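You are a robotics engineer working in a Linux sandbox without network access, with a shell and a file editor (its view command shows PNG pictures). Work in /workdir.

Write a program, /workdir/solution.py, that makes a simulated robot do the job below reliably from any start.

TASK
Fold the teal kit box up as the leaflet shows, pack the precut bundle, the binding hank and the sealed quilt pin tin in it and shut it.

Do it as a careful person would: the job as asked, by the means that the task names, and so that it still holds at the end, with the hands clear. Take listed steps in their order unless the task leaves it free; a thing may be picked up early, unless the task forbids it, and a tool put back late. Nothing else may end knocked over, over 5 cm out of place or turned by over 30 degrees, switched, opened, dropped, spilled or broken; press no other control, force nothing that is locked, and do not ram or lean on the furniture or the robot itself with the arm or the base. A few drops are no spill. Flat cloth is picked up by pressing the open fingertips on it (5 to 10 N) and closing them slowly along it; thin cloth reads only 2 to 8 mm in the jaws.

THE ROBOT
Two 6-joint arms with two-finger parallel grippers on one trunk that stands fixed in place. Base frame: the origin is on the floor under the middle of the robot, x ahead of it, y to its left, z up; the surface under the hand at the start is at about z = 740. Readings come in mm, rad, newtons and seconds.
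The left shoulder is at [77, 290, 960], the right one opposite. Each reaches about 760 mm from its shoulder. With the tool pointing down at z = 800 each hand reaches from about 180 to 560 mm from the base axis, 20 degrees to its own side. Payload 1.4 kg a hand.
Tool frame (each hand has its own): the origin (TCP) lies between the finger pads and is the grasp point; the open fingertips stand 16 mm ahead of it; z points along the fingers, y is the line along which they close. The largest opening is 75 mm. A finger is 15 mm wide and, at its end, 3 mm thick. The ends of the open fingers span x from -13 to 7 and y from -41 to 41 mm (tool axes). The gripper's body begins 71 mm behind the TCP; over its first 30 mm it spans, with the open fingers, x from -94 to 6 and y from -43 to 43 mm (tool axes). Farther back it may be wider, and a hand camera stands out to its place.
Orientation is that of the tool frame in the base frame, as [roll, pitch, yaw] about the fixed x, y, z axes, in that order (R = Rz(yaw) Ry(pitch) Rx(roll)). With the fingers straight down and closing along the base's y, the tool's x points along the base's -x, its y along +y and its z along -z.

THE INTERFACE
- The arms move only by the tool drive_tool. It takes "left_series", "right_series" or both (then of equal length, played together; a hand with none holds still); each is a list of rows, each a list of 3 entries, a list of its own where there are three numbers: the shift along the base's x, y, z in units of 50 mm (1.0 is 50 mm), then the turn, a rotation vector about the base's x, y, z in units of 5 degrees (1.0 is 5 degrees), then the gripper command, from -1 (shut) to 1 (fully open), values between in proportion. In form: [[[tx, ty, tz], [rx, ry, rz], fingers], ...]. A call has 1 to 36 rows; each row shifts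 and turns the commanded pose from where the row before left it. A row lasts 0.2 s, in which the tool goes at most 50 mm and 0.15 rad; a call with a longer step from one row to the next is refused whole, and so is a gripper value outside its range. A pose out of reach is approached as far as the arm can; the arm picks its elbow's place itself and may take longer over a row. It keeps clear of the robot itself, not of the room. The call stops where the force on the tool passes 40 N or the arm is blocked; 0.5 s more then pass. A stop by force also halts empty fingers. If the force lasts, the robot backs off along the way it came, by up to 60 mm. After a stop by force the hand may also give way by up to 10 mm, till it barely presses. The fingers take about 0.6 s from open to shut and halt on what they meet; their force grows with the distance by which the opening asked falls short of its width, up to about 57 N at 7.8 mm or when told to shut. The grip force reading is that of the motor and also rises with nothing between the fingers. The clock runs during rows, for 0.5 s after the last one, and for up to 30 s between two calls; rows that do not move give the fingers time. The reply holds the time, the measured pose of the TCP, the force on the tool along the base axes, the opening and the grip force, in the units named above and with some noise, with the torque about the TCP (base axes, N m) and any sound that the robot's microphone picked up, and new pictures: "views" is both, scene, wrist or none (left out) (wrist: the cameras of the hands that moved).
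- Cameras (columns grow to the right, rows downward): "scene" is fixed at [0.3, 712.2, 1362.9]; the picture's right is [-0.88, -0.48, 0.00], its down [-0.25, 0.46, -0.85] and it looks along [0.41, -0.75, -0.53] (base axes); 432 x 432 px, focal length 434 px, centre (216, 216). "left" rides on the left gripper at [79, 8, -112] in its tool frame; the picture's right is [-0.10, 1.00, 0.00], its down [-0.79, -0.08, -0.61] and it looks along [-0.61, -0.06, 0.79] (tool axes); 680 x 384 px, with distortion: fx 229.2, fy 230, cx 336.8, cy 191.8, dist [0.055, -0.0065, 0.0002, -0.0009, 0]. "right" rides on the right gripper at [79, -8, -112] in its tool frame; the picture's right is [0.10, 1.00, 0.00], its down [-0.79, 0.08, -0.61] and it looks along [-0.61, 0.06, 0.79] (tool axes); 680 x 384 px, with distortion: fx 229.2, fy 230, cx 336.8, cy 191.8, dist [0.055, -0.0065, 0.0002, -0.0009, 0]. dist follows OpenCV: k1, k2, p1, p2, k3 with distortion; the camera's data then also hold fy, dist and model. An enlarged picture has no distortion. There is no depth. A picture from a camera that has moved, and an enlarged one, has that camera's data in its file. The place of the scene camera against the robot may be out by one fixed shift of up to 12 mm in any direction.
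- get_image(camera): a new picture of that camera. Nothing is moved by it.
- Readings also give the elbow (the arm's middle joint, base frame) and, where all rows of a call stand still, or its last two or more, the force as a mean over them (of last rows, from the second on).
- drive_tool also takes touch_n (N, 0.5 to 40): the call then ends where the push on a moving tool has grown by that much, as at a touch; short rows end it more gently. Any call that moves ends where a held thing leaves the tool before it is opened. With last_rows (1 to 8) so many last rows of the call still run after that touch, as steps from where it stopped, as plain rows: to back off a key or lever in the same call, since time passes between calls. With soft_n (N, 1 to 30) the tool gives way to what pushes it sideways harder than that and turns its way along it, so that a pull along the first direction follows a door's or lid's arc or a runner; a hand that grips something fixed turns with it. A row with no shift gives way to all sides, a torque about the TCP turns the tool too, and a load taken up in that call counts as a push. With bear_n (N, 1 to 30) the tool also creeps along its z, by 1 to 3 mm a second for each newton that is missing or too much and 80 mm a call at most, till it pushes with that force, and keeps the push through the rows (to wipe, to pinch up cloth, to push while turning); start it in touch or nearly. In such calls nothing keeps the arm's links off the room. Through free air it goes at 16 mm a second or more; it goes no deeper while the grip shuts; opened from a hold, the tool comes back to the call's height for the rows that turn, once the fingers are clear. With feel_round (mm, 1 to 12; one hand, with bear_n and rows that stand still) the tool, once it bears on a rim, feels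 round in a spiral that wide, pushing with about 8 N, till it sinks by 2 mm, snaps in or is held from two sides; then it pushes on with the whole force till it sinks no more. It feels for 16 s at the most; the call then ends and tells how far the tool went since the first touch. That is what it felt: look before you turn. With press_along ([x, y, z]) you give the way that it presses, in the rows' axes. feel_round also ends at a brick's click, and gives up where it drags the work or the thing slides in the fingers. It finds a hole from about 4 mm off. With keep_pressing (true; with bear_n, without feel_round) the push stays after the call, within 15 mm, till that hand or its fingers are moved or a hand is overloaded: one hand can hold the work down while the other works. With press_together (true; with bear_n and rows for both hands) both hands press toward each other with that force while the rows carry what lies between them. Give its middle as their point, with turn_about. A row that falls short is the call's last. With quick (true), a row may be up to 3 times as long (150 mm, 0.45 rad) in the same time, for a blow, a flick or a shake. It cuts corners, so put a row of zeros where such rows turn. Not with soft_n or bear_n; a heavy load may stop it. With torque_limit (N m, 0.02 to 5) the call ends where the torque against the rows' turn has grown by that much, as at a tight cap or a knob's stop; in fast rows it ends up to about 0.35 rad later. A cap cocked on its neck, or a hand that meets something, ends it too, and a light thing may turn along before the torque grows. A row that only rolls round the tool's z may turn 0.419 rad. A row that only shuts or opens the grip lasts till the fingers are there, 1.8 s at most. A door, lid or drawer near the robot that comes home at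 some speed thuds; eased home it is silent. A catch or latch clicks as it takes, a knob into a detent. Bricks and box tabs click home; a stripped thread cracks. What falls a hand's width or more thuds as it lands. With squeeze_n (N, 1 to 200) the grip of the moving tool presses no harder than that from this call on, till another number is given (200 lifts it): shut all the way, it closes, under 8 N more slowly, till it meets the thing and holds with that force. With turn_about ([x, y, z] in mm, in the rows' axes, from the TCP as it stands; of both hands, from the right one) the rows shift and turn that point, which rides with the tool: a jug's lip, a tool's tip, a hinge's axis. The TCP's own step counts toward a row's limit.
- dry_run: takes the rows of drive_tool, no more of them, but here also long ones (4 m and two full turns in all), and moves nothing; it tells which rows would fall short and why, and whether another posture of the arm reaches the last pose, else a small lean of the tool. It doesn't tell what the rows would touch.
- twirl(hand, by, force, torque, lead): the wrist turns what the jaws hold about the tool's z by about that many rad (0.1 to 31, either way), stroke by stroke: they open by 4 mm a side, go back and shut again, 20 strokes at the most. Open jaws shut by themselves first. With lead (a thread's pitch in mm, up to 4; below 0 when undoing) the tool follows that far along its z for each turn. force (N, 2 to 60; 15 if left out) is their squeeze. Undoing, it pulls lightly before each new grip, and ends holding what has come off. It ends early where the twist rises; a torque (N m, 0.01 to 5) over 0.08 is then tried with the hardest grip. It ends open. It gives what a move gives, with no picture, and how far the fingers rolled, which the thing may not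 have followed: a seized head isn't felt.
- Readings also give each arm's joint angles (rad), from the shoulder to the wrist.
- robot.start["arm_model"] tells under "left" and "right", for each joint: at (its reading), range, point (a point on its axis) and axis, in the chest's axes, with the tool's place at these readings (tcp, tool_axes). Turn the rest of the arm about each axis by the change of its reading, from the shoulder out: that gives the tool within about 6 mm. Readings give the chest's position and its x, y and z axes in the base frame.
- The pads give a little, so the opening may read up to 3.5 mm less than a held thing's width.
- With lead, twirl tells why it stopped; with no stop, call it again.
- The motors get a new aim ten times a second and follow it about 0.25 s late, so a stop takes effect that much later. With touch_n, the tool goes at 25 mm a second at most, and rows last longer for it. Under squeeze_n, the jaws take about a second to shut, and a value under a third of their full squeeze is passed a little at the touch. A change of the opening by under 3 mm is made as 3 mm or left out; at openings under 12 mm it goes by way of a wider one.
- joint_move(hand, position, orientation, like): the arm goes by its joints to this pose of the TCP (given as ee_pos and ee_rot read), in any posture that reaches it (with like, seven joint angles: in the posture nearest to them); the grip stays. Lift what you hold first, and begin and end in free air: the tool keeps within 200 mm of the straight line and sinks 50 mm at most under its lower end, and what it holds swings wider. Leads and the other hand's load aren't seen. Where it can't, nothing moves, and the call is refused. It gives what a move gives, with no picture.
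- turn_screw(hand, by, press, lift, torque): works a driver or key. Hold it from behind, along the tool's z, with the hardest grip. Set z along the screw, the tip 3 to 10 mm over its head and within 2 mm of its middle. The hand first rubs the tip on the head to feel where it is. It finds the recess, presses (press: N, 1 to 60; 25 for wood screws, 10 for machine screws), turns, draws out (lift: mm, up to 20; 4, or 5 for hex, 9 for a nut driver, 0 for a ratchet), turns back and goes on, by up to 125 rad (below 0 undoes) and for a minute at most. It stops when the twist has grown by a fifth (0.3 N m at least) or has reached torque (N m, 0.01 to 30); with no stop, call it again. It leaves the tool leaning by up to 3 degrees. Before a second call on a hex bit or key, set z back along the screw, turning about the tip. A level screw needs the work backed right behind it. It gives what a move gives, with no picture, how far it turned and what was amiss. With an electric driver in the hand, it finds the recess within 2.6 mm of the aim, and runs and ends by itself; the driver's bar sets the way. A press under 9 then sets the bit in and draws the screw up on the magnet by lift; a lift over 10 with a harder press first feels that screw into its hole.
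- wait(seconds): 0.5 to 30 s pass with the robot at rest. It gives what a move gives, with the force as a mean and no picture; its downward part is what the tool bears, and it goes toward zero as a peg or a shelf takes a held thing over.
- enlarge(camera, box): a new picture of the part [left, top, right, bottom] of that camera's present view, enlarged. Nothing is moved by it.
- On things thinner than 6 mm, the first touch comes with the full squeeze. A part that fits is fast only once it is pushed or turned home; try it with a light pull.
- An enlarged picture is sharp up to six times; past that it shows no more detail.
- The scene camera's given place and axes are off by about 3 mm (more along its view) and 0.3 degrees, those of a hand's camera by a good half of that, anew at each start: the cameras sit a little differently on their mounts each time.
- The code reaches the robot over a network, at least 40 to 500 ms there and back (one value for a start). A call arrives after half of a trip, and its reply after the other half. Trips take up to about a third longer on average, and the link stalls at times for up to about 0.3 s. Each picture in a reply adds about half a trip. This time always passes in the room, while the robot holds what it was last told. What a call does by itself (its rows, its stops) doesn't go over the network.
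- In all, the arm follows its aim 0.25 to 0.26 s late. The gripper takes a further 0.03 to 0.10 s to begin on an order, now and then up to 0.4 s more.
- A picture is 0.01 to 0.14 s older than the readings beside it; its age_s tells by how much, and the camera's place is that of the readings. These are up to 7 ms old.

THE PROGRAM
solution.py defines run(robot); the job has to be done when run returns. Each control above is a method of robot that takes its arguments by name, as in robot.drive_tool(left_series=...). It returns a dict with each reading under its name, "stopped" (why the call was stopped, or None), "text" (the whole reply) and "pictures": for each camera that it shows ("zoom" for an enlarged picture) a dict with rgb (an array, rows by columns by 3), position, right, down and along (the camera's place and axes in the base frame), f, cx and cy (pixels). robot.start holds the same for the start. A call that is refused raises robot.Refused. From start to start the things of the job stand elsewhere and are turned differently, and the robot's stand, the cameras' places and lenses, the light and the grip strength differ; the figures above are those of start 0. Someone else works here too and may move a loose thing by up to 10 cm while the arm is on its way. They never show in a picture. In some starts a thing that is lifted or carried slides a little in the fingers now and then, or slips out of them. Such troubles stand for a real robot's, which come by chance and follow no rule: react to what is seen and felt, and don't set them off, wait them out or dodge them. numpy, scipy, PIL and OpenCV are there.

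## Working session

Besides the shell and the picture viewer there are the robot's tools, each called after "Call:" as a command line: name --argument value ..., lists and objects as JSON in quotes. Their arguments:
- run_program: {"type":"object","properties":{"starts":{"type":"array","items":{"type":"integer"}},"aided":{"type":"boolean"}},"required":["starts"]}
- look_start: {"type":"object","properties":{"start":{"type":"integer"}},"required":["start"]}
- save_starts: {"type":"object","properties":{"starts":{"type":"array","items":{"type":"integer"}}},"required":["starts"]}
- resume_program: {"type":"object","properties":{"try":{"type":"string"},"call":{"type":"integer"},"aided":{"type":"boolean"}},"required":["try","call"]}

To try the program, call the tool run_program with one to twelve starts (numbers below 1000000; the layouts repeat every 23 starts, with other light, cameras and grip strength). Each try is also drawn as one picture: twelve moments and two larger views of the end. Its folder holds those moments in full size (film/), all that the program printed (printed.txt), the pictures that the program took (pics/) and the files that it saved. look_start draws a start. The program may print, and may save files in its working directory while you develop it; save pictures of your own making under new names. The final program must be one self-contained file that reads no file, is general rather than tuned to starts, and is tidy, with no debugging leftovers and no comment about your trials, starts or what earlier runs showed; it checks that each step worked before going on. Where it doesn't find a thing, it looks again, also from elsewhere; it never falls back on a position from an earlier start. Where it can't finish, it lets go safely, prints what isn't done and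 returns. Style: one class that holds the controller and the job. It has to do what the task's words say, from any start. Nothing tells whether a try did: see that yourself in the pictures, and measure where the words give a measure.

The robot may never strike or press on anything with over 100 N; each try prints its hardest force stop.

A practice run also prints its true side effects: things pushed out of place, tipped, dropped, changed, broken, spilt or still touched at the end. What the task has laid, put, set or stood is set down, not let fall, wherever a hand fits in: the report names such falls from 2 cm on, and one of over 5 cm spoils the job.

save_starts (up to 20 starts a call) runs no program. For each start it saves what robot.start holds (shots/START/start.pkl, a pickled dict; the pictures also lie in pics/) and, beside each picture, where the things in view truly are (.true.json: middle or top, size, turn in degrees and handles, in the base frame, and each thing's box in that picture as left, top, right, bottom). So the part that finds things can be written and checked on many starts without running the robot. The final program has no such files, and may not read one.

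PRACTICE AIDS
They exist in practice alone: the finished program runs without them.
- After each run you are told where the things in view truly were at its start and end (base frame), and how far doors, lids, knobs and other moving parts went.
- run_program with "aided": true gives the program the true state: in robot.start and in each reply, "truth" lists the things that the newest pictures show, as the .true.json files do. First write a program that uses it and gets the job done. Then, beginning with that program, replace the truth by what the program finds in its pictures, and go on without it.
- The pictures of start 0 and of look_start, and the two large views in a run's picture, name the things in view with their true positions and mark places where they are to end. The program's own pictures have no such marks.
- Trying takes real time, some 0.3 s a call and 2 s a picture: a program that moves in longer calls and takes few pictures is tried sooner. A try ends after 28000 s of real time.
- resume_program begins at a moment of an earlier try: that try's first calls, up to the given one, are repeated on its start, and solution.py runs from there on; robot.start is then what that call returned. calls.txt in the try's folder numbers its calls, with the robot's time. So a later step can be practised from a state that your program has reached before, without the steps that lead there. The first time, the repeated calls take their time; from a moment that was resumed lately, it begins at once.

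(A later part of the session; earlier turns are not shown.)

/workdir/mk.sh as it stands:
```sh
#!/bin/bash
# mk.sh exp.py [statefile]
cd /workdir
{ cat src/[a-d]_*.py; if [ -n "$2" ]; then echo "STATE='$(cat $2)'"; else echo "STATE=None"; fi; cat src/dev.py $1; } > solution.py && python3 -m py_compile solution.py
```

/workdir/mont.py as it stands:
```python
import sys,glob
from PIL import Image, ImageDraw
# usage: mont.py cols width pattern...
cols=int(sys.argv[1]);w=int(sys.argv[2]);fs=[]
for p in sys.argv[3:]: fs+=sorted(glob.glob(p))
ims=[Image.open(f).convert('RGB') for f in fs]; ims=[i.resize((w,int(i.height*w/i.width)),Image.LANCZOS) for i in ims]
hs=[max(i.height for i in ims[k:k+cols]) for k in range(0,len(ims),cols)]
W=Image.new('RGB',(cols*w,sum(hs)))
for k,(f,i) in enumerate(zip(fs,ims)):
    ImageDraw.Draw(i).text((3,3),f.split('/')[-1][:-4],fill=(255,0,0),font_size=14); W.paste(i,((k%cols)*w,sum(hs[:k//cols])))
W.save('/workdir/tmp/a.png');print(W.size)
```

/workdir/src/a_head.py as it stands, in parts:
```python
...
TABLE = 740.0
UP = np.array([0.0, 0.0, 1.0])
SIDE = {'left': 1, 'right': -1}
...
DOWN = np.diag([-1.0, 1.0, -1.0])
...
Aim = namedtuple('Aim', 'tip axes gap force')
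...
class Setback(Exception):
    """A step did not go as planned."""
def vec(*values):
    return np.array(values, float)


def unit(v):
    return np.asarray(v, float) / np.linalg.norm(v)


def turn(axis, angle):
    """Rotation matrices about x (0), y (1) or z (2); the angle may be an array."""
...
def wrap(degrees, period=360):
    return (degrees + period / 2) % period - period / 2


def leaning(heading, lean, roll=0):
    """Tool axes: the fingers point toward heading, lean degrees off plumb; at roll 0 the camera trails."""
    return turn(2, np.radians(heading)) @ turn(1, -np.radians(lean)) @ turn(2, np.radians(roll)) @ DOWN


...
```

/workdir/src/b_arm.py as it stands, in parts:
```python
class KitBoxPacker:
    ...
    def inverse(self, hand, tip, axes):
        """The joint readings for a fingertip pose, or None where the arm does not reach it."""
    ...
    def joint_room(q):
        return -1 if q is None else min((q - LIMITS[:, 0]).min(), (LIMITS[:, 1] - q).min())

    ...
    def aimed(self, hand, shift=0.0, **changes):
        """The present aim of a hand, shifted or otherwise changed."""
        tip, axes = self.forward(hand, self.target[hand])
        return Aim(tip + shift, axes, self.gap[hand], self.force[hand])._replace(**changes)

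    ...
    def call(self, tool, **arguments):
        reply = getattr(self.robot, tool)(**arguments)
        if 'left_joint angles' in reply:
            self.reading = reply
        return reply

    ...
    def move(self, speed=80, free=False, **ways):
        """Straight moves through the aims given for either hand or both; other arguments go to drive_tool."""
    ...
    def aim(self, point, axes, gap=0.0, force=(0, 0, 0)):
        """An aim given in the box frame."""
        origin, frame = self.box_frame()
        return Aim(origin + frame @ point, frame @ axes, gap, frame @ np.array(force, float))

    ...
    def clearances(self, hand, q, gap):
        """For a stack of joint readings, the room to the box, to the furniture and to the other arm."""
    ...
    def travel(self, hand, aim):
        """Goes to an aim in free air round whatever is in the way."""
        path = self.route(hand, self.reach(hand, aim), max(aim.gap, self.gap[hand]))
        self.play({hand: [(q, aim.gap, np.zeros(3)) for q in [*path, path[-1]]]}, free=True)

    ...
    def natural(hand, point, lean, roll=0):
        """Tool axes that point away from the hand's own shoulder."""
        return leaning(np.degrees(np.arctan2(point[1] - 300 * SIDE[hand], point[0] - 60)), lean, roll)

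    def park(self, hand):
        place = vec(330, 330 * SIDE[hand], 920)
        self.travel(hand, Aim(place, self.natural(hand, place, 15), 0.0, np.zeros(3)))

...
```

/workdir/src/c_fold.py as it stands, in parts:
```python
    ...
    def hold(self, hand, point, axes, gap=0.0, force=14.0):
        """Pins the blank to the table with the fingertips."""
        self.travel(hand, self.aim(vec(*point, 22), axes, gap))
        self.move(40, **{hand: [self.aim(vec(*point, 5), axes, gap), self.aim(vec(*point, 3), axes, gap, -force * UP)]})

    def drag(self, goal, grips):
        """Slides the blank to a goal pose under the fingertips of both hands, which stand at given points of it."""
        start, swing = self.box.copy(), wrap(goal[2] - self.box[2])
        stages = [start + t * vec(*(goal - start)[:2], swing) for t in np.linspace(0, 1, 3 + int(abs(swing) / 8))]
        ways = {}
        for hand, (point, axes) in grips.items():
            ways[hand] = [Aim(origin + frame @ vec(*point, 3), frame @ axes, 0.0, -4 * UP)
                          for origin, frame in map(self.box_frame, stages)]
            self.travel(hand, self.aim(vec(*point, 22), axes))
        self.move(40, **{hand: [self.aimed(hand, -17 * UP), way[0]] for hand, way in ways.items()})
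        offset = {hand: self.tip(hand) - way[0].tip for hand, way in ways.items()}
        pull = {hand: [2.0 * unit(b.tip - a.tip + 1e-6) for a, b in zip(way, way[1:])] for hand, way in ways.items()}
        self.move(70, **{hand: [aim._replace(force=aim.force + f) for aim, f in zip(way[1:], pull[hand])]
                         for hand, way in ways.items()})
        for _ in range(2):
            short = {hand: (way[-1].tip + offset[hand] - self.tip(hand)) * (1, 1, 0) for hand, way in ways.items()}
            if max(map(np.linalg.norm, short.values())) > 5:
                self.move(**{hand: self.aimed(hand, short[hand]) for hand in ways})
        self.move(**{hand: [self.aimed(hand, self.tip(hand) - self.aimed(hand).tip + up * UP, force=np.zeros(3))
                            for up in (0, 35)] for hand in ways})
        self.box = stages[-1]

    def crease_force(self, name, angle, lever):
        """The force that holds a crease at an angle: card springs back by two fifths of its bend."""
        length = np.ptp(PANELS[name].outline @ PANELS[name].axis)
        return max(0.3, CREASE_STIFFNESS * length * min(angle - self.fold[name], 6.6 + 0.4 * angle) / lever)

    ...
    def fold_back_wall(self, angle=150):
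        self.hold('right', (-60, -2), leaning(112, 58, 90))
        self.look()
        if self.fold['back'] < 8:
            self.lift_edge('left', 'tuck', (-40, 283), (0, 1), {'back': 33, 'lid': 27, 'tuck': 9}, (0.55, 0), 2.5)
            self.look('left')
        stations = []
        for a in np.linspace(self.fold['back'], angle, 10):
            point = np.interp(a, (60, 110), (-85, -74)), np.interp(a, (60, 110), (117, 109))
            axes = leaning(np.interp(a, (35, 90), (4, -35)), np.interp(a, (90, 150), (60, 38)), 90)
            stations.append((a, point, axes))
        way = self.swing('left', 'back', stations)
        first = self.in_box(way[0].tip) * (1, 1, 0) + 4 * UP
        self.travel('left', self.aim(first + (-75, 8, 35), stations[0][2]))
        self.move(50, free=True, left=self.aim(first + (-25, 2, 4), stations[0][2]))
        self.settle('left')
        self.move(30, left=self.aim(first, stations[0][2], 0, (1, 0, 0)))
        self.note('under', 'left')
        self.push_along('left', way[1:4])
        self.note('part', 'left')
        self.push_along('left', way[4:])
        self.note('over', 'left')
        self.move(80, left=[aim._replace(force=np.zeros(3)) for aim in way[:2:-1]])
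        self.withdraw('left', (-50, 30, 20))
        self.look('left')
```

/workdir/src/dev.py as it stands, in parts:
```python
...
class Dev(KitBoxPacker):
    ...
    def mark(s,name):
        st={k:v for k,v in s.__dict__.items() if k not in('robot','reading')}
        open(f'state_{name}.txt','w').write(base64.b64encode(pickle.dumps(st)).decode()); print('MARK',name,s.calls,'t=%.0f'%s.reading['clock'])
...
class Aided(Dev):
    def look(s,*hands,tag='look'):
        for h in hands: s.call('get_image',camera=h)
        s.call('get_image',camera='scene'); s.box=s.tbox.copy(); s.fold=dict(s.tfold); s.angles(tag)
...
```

Call:
resume_program --try "020_start19" --call 44 --aided true

```text
start 19: the program ran to its end; ended at 123 s after 25 calls; force stops 0; side effects: none; picture: runs/022_start19/film.png
truly, at the start (base frame, mm): teal kit box middle [463.0, -45.0, 741.0], turned -81.0 degrees; precut bundle middle [567.0, -341.0, 749.0], turned 65.0 degrees; teal kit box inside top [466.0, -44.0, 743.0], turned -81.0 degrees; binding hank middle [555.0, 411.0, 748.0], turned -178.0 degrees; sealed quilt pin tin middle [630.0, -224.0, 748.0], turned -167.0 degrees; teal kit box left front ear middle [357.0, 61.0, 741.0], turned to -0.0 degrees (shut 90.0, open 0.0); teal kit box left wall top middle [437.0, 113.0, 741.0], turned to 0.0 degrees (shut 90.0, open 0.0); teal kit box left inner wall middle [432.0, 144.0, 741.0], turned to 0.0 degrees (shut 90.0, open 0.0); teal kit box left outer wall middle [442.0, 81.0, 741.0], turned to -0.0 degrees (shut 90.0, open 0.0); teal kit box right front ear middle [396.0, -178.0, 741.0], turned to -0.0 degrees (shut 90.0, open 0.0); teal kit box front wall middle [376.0, -59.0, 741.0], turned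 to 0.0 degrees (shut 90.0, open 0.0); teal kit box left back ear middle [529.0, 88.0, 741.0], turned to 0.0 degrees (shut 90.0, open 0.0); teal kit box right outer wall middle [483.0, -171.0, 741.0], turned to -0.0 degrees (shut 90.0, open 0.0); teal kit box right wall top middle [488.0, -203.0, 741.0], turned to 0.0 degrees (shut 90.0, open 0.0); teal kit box right inner wall middle [493.0, -234.0, 741.0], turned to 0.0 degrees (shut 90.0, open 0.0); teal kit box back wall middle [550.0, -31.0, 741.0], turned to -0.0 degrees (shut 90.0, open 0.0)
truly, at the end (base frame, mm): teal kit box middle [443.0, -22.0, 741.0], turned -60.0 degrees; precut bundle middle [567.0, -341.0, 749.0], turned 65.0 degrees; teal kit box inside top [447.0, -20.0, 743.0], turned -60.0 degrees; binding hank middle [555.0, 411.0, 748.0], turned -178.0 degrees; sealed quilt pin tin middle [630.0, -224.0, 748.0], turned -167.0 degrees; teal kit box right outer wall middle [507.0, -132.0, 742.0], turned to 0.0 degrees (shut 90.0, open 0.0); teal kit box front wall middle [367.0, -66.0, 742.0], turned to 0.0 degrees (shut 90.0, open 0.0); teal kit box right front ear middle [429.0, -170.0, 742.0], turned to 0.0 degrees (shut 90.0, open 0.0); teal kit box back wall middle [519.0, 22.0, 741.0], turned to -0.0 degrees (shut 90.0, open 0.0); teal kit box right wall top middle [523.0, -160.0, 742.0], turned to 0.1 degrees (shut 90.0, open 0.0); teal kit box right back ear middle [579.0, -83.0, 742.0], turned to 0.0 degrees (shut 90.0, open 0.0); teal kit box right inner wall middle [539.0, -188.0, 742.0], turned to -0.0 degrees (shut 90.0, open 0.0); teal kit box left outer wall middle [379.0, 89.0, 742.0], turned to 0.0 degrees (shut 90.0, open 0.0); teal kit box left front ear middle [307.0, 40.0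, 742.0], turned to 0.0 degrees (shut 90.0, open 0.0); teal kit box lid middle [594.0, 66.0, 741.0], turned to -0.0 degrees (shut 90.0, open 0.0); teal kit box left back ear middle [458.0, 126.0, 742.0], turned to 0.0 degrees (shut 90.0, open 0.0)
truly, parts that move: teal kit box left front ear turns from 90 (shut) to 0 (open) degrees: -0 at the start, -0 to -0 on the way, 0 at the end; teal kit box left wall top turns from 90 (shut) to 0 (open) degrees: 0 at the start, 0 to 0 on the way, 0 at the end; teal kit box left inner wall turns from 90 (shut) to 0 (open) degrees: 0 at the start, 0 to 0 on the way, 0 at the end; teal kit box left outer wall turns from 90 (shut) to 0 (open) degrees: -0 at the start, -0 to -0 on the way, 0 at the end; teal kit box right front ear turns from 90 (shut) to 0 (open) degrees: -0 at the start, -0 to -0 on the way, 0 at the end; teal kit box front wall turns from 90 (shut) to 0 (open) degrees: 0 at the start, 0 to 0 on the way, 0 at the end; teal kit box left back ear turns from 90 (shut) to 0 (open) degrees: 0 at the start, 0 to 0 on the way, 0 at the end; teal kit box right outer wall turns from 90 (shut) to 0 (open) degrees: -0 at the start, -0 to -0 on the way, 0 at the end
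look [448. -20. -58.] 0 
down r p=[48.4 -2.3  3.3] err=[-1.6 -2.3  0.3] F=[ 0.  0. -8.] w=69.6
end r p=[51.7 -0.   3.5] err=[ 1.7 -0.   0.5] F=[ 1.1 -3.  -8. ] w=69.6
rot err [-0.3 -0.2  1.3]
goal [420. -40. -88.] [426. -33. -66.] 0 
down r p=[53.6 -2.8  2.5] err=[ 3.6 -2.8 -0.5] F=[ 0.  0. -5.] w=69.6
end r p=[49.3  0.8  3.1] err=[-0.7  0.8  0.1] F=[ 2.   0.3 -5. ] w=69.6
rot err [ 0.   0.1 -0.4]
goal [440. -60. -58.] [432. -43. -63.] 0 
down r p=[50.2 -2.1  2.9] err=[ 0.2 -2.1 -0.1] F=[ 0.  0. -8.] w=0.0
end r p=[52.4 -6.9  3.1] err=[ 2.4 -6.9  0.1] F=[-1.7  2.7 -8. ] w=0.0
rot err [-0.6  1.3 -0.3]
goal [440. -20. -58.] [439. -28. -63.] 0 
down r p=[52.5 -5.   3.9] err=[ 2.5 -5.   0.9] F=[ 0.  0. -8.] w=70.0
end r p=[51.8 -3.7  4. ] err=[ 1.8 -3.7  1. ] F=[-2.   2.5 -8. ] w=70.0
rot err [-0.9  0.7 -1.8]
goal [430. -20. -45.] [443. -22. -60.] 0 
MARK a 69 t=122
```

```bash
cd /workdir && python3 - <<'E'
s=open('src/c_fold.py').read()
a=s.index("    def drag(self"); b=s.index("    def crease_force")
s=s[:a]+'''    def drag(self, shift, swing, reach=95):
        """One stroke of both hands on the flat blank; it follows by about half of the fingers' way."""
        ways = {}
        for hand, s in SIDE.items():
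            ways[hand] = []
            for t in np.linspace(0, 1, 4 + int(abs(swing) / 10)):
                arm = turn(2, np.radians((t - 0.5) * swing)) @ vec(0, s * reach, 0)
                tip = vec(*(self.box[:2] + (t - 0.2) * shift), TABLE + 3) + arm
                ways[hand].append(Aim(tip, self.natural(hand, tip, 28), 0.0, -7 * UP))
        for hand, way in ways.items():
            self.travel(hand, way[0]._replace(tip=way[0].tip + 22 * UP, force=np.zeros(3)))
        self.move(50, **{hand: [self.aimed(hand, -20 * UP), way[0]] for hand, way in ways.items()})
        self.move(70, **{hand: [b._replace(force=b.force + 2.5 * unit(b.tip - a.tip)) for a, b in zip(way, way[1:])]
                         for hand, way in ways.items()})
        self.move(**{hand: [self.aimed(hand, self.tip(hand) - self.aimed(hand).tip + up * UP, force=np.zeros(3))
                            for up in (0, 45)] for hand in ways})

    def slide_blank(self, goal):
        for _ in range(16):
            shift, swing = goal[:2] - self.box[:2], wrap(goal[2] - self.box[2])
            if np.linalg.norm(shift) < 10 and abs(swing) < 3:
                return
            self.drag(1.7 * shift * min(1, 50 / np.linalg.norm(shift)), np.clip(1.7 * swing, -60, 60))
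            self.look()
        raise Setback('the blank does not slide into place')

'''+s[b:]
s=s.replace("self.hold('right', (-60, -2), leaning(112, 58, 90))","self.hold('right', (-60, -2), leaning(112, 58, 90), force=7)")
open('src/c_fold.py','w').write(s)
E
cat > src/e1.py <<'E'
def run(robot):
    d=Aided(robot); d.look()
    d.slide_blank(vec(430,-20,-45)); d.park('left')
    d.mark('a')
    d.fold_back_wall(); d.mark('b')
E
./mk.sh src/e1.py runs/020_start19/state_a.txt
```

```text
(no output)
```

Call:
resume_program --try "020_start19" --call 44 --aided true

```text
start 19: the program ran to its end; ended at 195 s after 72 calls; force stops 0; side effects: kit box is still touched; picture: runs/023_start19/film.png
truly, at the start (base frame, mm): teal kit box middle [463.0, -45.0, 741.0], turned -81.0 degrees; precut bundle middle [567.0, -341.0, 749.0], turned 65.0 degrees; teal kit box inside top [466.0, -44.0, 743.0], turned -81.0 degrees; binding hank middle [555.0, 411.0, 748.0], turned -178.0 degrees; sealed quilt pin tin middle [630.0, -224.0, 748.0], turned -167.0 degrees; teal kit box left front ear middle [357.0, 61.0, 741.0], turned to -0.0 degrees (shut 90.0, open 0.0); teal kit box left wall top middle [437.0, 113.0, 741.0], turned to 0.0 degrees (shut 90.0, open 0.0); teal kit box left inner wall middle [432.0, 144.0, 741.0], turned to 0.0 degrees (shut 90.0, open 0.0); teal kit box left outer wall middle [442.0, 81.0, 741.0], turned to -0.0 degrees (shut 90.0, open 0.0); teal kit box right front ear middle [396.0, -178.0, 741.0], turned to -0.0 degrees (shut 90.0, open 0.0); teal kit box front wall middle [376.0, -59.0, 741.0], turned to 0.0 degrees (shut 90.0, open 0.0); teal kit box left back ear middle [529.0, 88.0, 741.0], turned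 to 0.0 degrees (shut 90.0, open 0.0); teal kit box right outer wall middle [483.0, -171.0, 741.0], turned to -0.0 degrees (shut 90.0, open 0.0); teal kit box right wall top middle [488.0, -203.0, 741.0], turned to 0.0 degrees (shut 90.0, open 0.0); teal kit box right inner wall middle [493.0, -234.0, 741.0], turned to 0.0 degrees (shut 90.0, open 0.0); teal kit box back wall middle [550.0, -31.0, 741.0], turned to -0.0 degrees (shut 90.0, open 0.0)
truly, at the end (base frame, mm): teal kit box middle [434.0, -19.0, 741.0], turned -47.0 degrees; precut bundle middle [567.0, -341.0, 749.0], turned 65.0 degrees; teal kit box inside top [437.0, -16.0, 743.0], turned -47.0 degrees; binding hank middle [555.0, 411.0, 748.0], turned -178.0 degrees; sealed quilt pin tin middle [630.0, -224.0, 748.0], turned -167.0 degrees; teal kit box left outer wall middle [348.0, 75.0, 741.0], turned to -0.0 degrees (shut 90.0, open 0.0); teal kit box left back ear middle [416.0, 129.0, 743.0], turned to 0.0 degrees (shut 90.0, open 0.0); teal kit box front wall middle [370.0, -78.0, 742.0], turned to 0.0 degrees (shut 90.0, open 0.0); teal kit box left lid wing middle [490.0, 180.0, 747.0], turned to -0.1 degrees (shut 90.0, open 0.0); teal kit box left front ear middle [289.0, 12.0, 742.0], turned to 0.0 degrees (shut 90.0, open 0.0); teal kit box left wall top middle [326.0, 99.0, 742.0], turned to 0.1 degrees (shut 90.0, open 0.0); teal kit box back wall middle [499.0, 41.0, 743.0], turned to 2.4 degrees (shut 90.0, open 0.0); teal kit box left inner wall middle [304.0, 123.0, 742.0], turned to -0.0 degrees (shut 90.0, open 0.0); teal kit box lid middle [563.0, 100.0, 747.0], turned to 0.6 degrees (shut 90.0, open 0.0); teal kit box right outer wall middle [521.0, -112.0, 742.0], turned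 to 0.0 degrees (shut 90.0, open 0.0); teal kit box right front ear middle [452.0, -166.0, 742.0], turned to 0.0 degrees (shut 90.0, open 0.0)
truly, parts that move: teal kit box left front ear turns from 90 (shut) to 0 (open) degrees: -0 at the start, -0 to -0 on the way, 0 at the end; teal kit box left wall top turns from 90 (shut) to 0 (open) degrees: 0 at the start, 0 to 0.1 on the way, 0.1 at the end; teal kit box left inner wall turns from 90 (shut) to 0 (open) degrees: 0 at the start, 0 to 0 on the way, -0 at the end; teal kit box left outer wall turns from 90 (shut) to 0 (open) degrees: -0 at the start, -0 to -0 on the way, -0 at the end; teal kit box right front ear turns from 90 (shut) to 0 (open) degrees: -0 at the start, -0 to -0 on the way, 0 at the end; teal kit box front wall turns from 90 (shut) to 0 (open) degrees: 0 at the start, 0 to 0 on the way, 0 at the end; teal kit box left back ear turns from 90 (shut) to 0 (open) degrees: 0 at the start, 0 to 0 on the way, 0 at the end; teal kit box right outer wall turns from 90 (shut) to 0 (open) degrees: -0 at the start, -0 to 0.1 on the way, 0 at the end
look [448. -20. -58.] 0 
look [440. -16. -52.] 0 
look [436. -18. -49.] 0 
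look [435. -18. -49.] 0 
look [435. -19. -48.] 0 
look [435. -19. -48.] 0 
look [434. -19. -47.] 0 
MARK a 82 t=142
look [434. -19. -47.] 0 
edge l p=[-42.9 269.7   7.9] err=[-1.7  6.6  2.9] F=[ 0.  -2.5 -2. ] w=40.2
edge [434. -19. -47.] 0 
lifted l p=[-42.2 151.6 172.9] err=[ -1.  -13.4 -11.8] F=[ 0.  -1.8 -1.8] w=39.9
lifted [434. -19. -47.] 0 back=2 lid=1
look [434. -19. -47.] 0 back=2 lid=1
under l p=[-80.4 118.7   9.2] err=[4.6 1.5 5.2] F=[1. 0. 0.] w=0.0
under [434. -19. -47.] 0 back=2 lid=1 tuck=1
part l p=[-80.8  99.2  48.3] err=[4.2 0.6 4.2] F=[-0.  -0.6  0.4] w=0.0
part [434. -19. -47.] 0 back=2 lid=1 tuck=1
over l p=[-75.1  17.5  25.8] err=[-1.1 -0.5 -4.5] F=[ 0.  -0.3 -0.5] w=0.0
over [434. -19. -47.] 0 back=2 lid=1 tuck=1
look [434. -19. -47.] 0 back=2 lid=1 tuck=1
MARK b 116 t=195
```

```bash
cd /workdir && ls runs/023_start19/*.png | tr '\n' ' '; python3 mont.py 3 400 'runs/023_start19/p*zoom.png' 'runs/023_start19/p*left.png'
```

```text
runs/023_start19/film.png runs/023_start19/p019_scene.png runs/023_start19/p020_scene.png runs/023_start19/p021_scene.png runs/023_start19/p022_scene.png runs/023_start19/p023_scene.png runs/023_start19/p024_scene.png runs/023_start19/p025_scene.png runs/023_start19/p026_scene.png runs/023_start19/p027_zoom.png runs/023_start19/p028_zoom.png runs/023_start19/p029_left.png runs/023_start19/p030_scene.png runs/023_start19/p031_zoom.png runs/023_start19/p032_zoom.png runs/023_start19/p033_zoom.png runs/023_start19/p034_left.png runs/023_start19/p035_scene.png (1200, 1025)
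```

View /workdir/tmp/a.png

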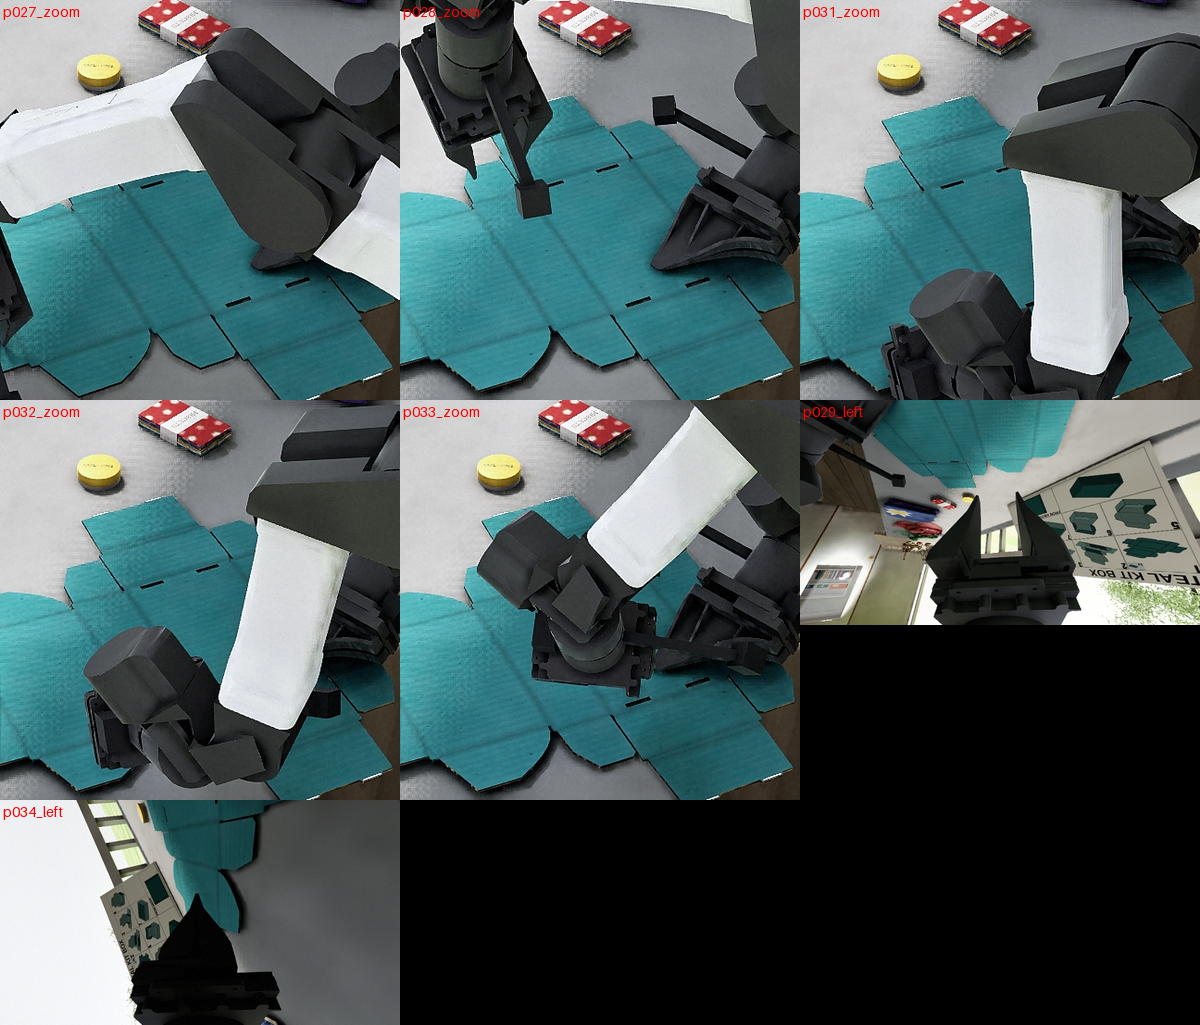

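```bash
cd /workdir
cat > src/e2.py <<'E'
def run(robot):
    d=Aided(robot); d.look(); rng=np.random.default_rng(1)
    d.park('left'); d.park('right')
    c=d.aim(vec(0,50,0),DOWN).tip
    for hand,s in SIDE.items():
        n=0; P=[]
        while len(P)<34:
            p=vec(rng.uniform(260,640),s*rng.uniform(-130,260),rng.uniform(775,900))
            az=np.degrees(np.arctan2(p[1]-300*s,p[0]-60))+rng.uniform(-80,80)
            A=leaning(az,rng.uniform(0,62),rng.uniform(-100,100)); q=d.inverse(hand,p,A)
            if d.joint_room(q)<.1 or d.clearances(hand,q[None],0).min()<12: continue
            cam=p+A@vec(79,0,-128); look=A@vec(-.61,0,.79)
            if unit(c-cam)@look<np.cos(np.radians(32)) or cam[2]<850 or unit(c-cam)[2]>-.45: continue
            P.append((p,A))
        for p,A in P:
            try: d.travel(hand,Aim(p,A,0.,np.zeros(3)))
            except Setback as e: print(e); continue
            d.call('get_image',camera=hand)
        d.park(hand)
E
./mk.sh src/e2.py runs/023_start19/state_a.txt
```

```text
(no output)
```

Call:
resume_program --try "023_start19" --call 82 --aided true

```text
start 19: the program ran to its end; ended at 422 s after 142 calls; force stops 0; side effects: none; picture: runs/024_start19/film.png
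truly, at the start (base frame, mm): teal kit box middle [463.0, -45.0, 741.0], turned -81.0 degrees; precut bundle middle [567.0, -341.0, 749.0], turned 65.0 degrees; teal kit box inside top [466.0, -44.0, 743.0], turned -81.0 degrees; binding hank middle [555.0, 411.0, 748.0], turned -178.0 degrees; sealed quilt pin tin middle [630.0, -224.0, 748.0], turned -167.0 degrees; teal kit box left front ear middle [357.0, 61.0, 741.0], turned to -0.0 degrees (shut 90.0, open 0.0); teal kit box left wall top middle [437.0, 113.0, 741.0], turned to 0.0 degrees (shut 90.0, open 0.0); teal kit box left inner wall middle [432.0, 144.0, 741.0], turned to 0.0 degrees (shut 90.0, open 0.0); teal kit box left outer wall middle [442.0, 81.0, 741.0], turned to -0.0 degrees (shut 90.0, open 0.0); teal kit box right front ear middle [396.0, -178.0, 741.0], turned to -0.0 degrees (shut 90.0, open 0.0); teal kit box front wall middle [376.0, -59.0, 741.0], turned to 0.0 degrees (shut 90.0, open 0.0); teal kit box left back ear middle [529.0, 88.0, 741.0], turned to 0.0 degrees (shut 90.0, open 0.0); teal kit box right outer wall middle [483.0, -171.0, 741.0], turned to -0.0 degrees (shut 90.0, open 0.0); teal kit box right wall top middle [488.0, -203.0, 741.0], turned to 0.0 degrees (shut 90.0, open 0.0); teal kit box right inner wall middle [493.0, -234.0, 741.0], turned to 0.0 degrees (shut 90.0, open 0.0); teal kit box back wall middle [550.0, -31.0, 741.0], turned to -0.0 degrees (shut 90.0, open 0.0)
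truly, at the end (base frame, mm): teal kit box middle [434.0, -19.0, 742.0], turned -47.0 degrees; precut bundle middle [567.0, -341.0, 749.0], turned 65.0 degrees; teal kit box inside top [437.0, -16.0, 743.0], turned -47.0 degrees; binding hank middle [555.0, 411.0, 748.0], turned -178.0 degrees; sealed quilt pin tin middle [630.0, -224.0, 748.0], turned -167.0 degrees; teal kit box right front ear middle [453.0, -166.0, 742.0], turned to 0.0 degrees (shut 90.0, open 0.0); teal kit box left inner wall middle [304.0, 122.0, 742.0], turned to -0.0 degrees (shut 90.0, open 0.0); teal kit box left back ear middle [416.0, 129.0, 742.0], turned to 0.0 degrees (shut 90.0, open 0.0); teal kit box left lid wing middle [490.0, 180.0, 742.0], turned to 0.0 degrees (shut 90.0, open 0.0); teal kit box left wall top middle [326.0, 99.0, 742.0], turned to 0.1 degrees (shut 90.0, open 0.0); folded t-shirt middle [480.0, -545.0, 771.0], turned -89.0 degrees; folded t-shirt middle [483.0, -541.0, 750.0], turned -91.0 degrees; teal kit box front wall middle [370.0, -78.0, 741.0], turned to 0.0 degrees (shut 90.0, open 0.0); teal kit box left outer wall middle [348.0, 75.0, 742.0], turned to 0.0 degrees (shut 90.0, open 0.0); teal kit box right wall top middle [543.0, -136.0, 742.0], turned to 0.1 degrees (shut 90.0, open 0.0); teal kit box right outer wall middle [521.0, -112.0, 742.0], turned to 0.0 degrees (shut 90.0, open 0.0)
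truly, parts that move: teal kit box left front ear turns from 90 (shut) to 0 (open) degrees: -0 at the start, -0 to -0 on the way, 0 at the end; teal kit box left wall top turns from 90 (shut) to 0 (open) degrees: 0 at the start, 0 to 0.1 on the way, 0.1 at the end; teal kit box left inner wall turns from 90 (shut) to 0 (open) degrees: 0 at the start, 0 to 0 on the way, -0 at the end; teal kit box left outer wall turns from 90 (shut) to 0 (open) degrees: -0 at the start, -0 to -0 on the way, 0 at the end; teal kit box right front ear turns from 90 (shut) to 0 (open) degrees: -0 at the start, -0 to -0 on the way, 0 at the end; teal kit box front wall turns from 90 (shut) to 0 (open) degrees: 0 at the start, 0 to 0 on the way, 0 at the end; teal kit box left back ear turns from 90 (shut) to 0 (open) degrees: 0 at the start, 0 to 0 on the way, 0 at the end; teal kit box right outer wall turns from 90 (shut) to 0 (open) degrees: -0 at the start, -0 to 0.1 on the way, 0 at the end
look [434. -19. -47.] 0
```

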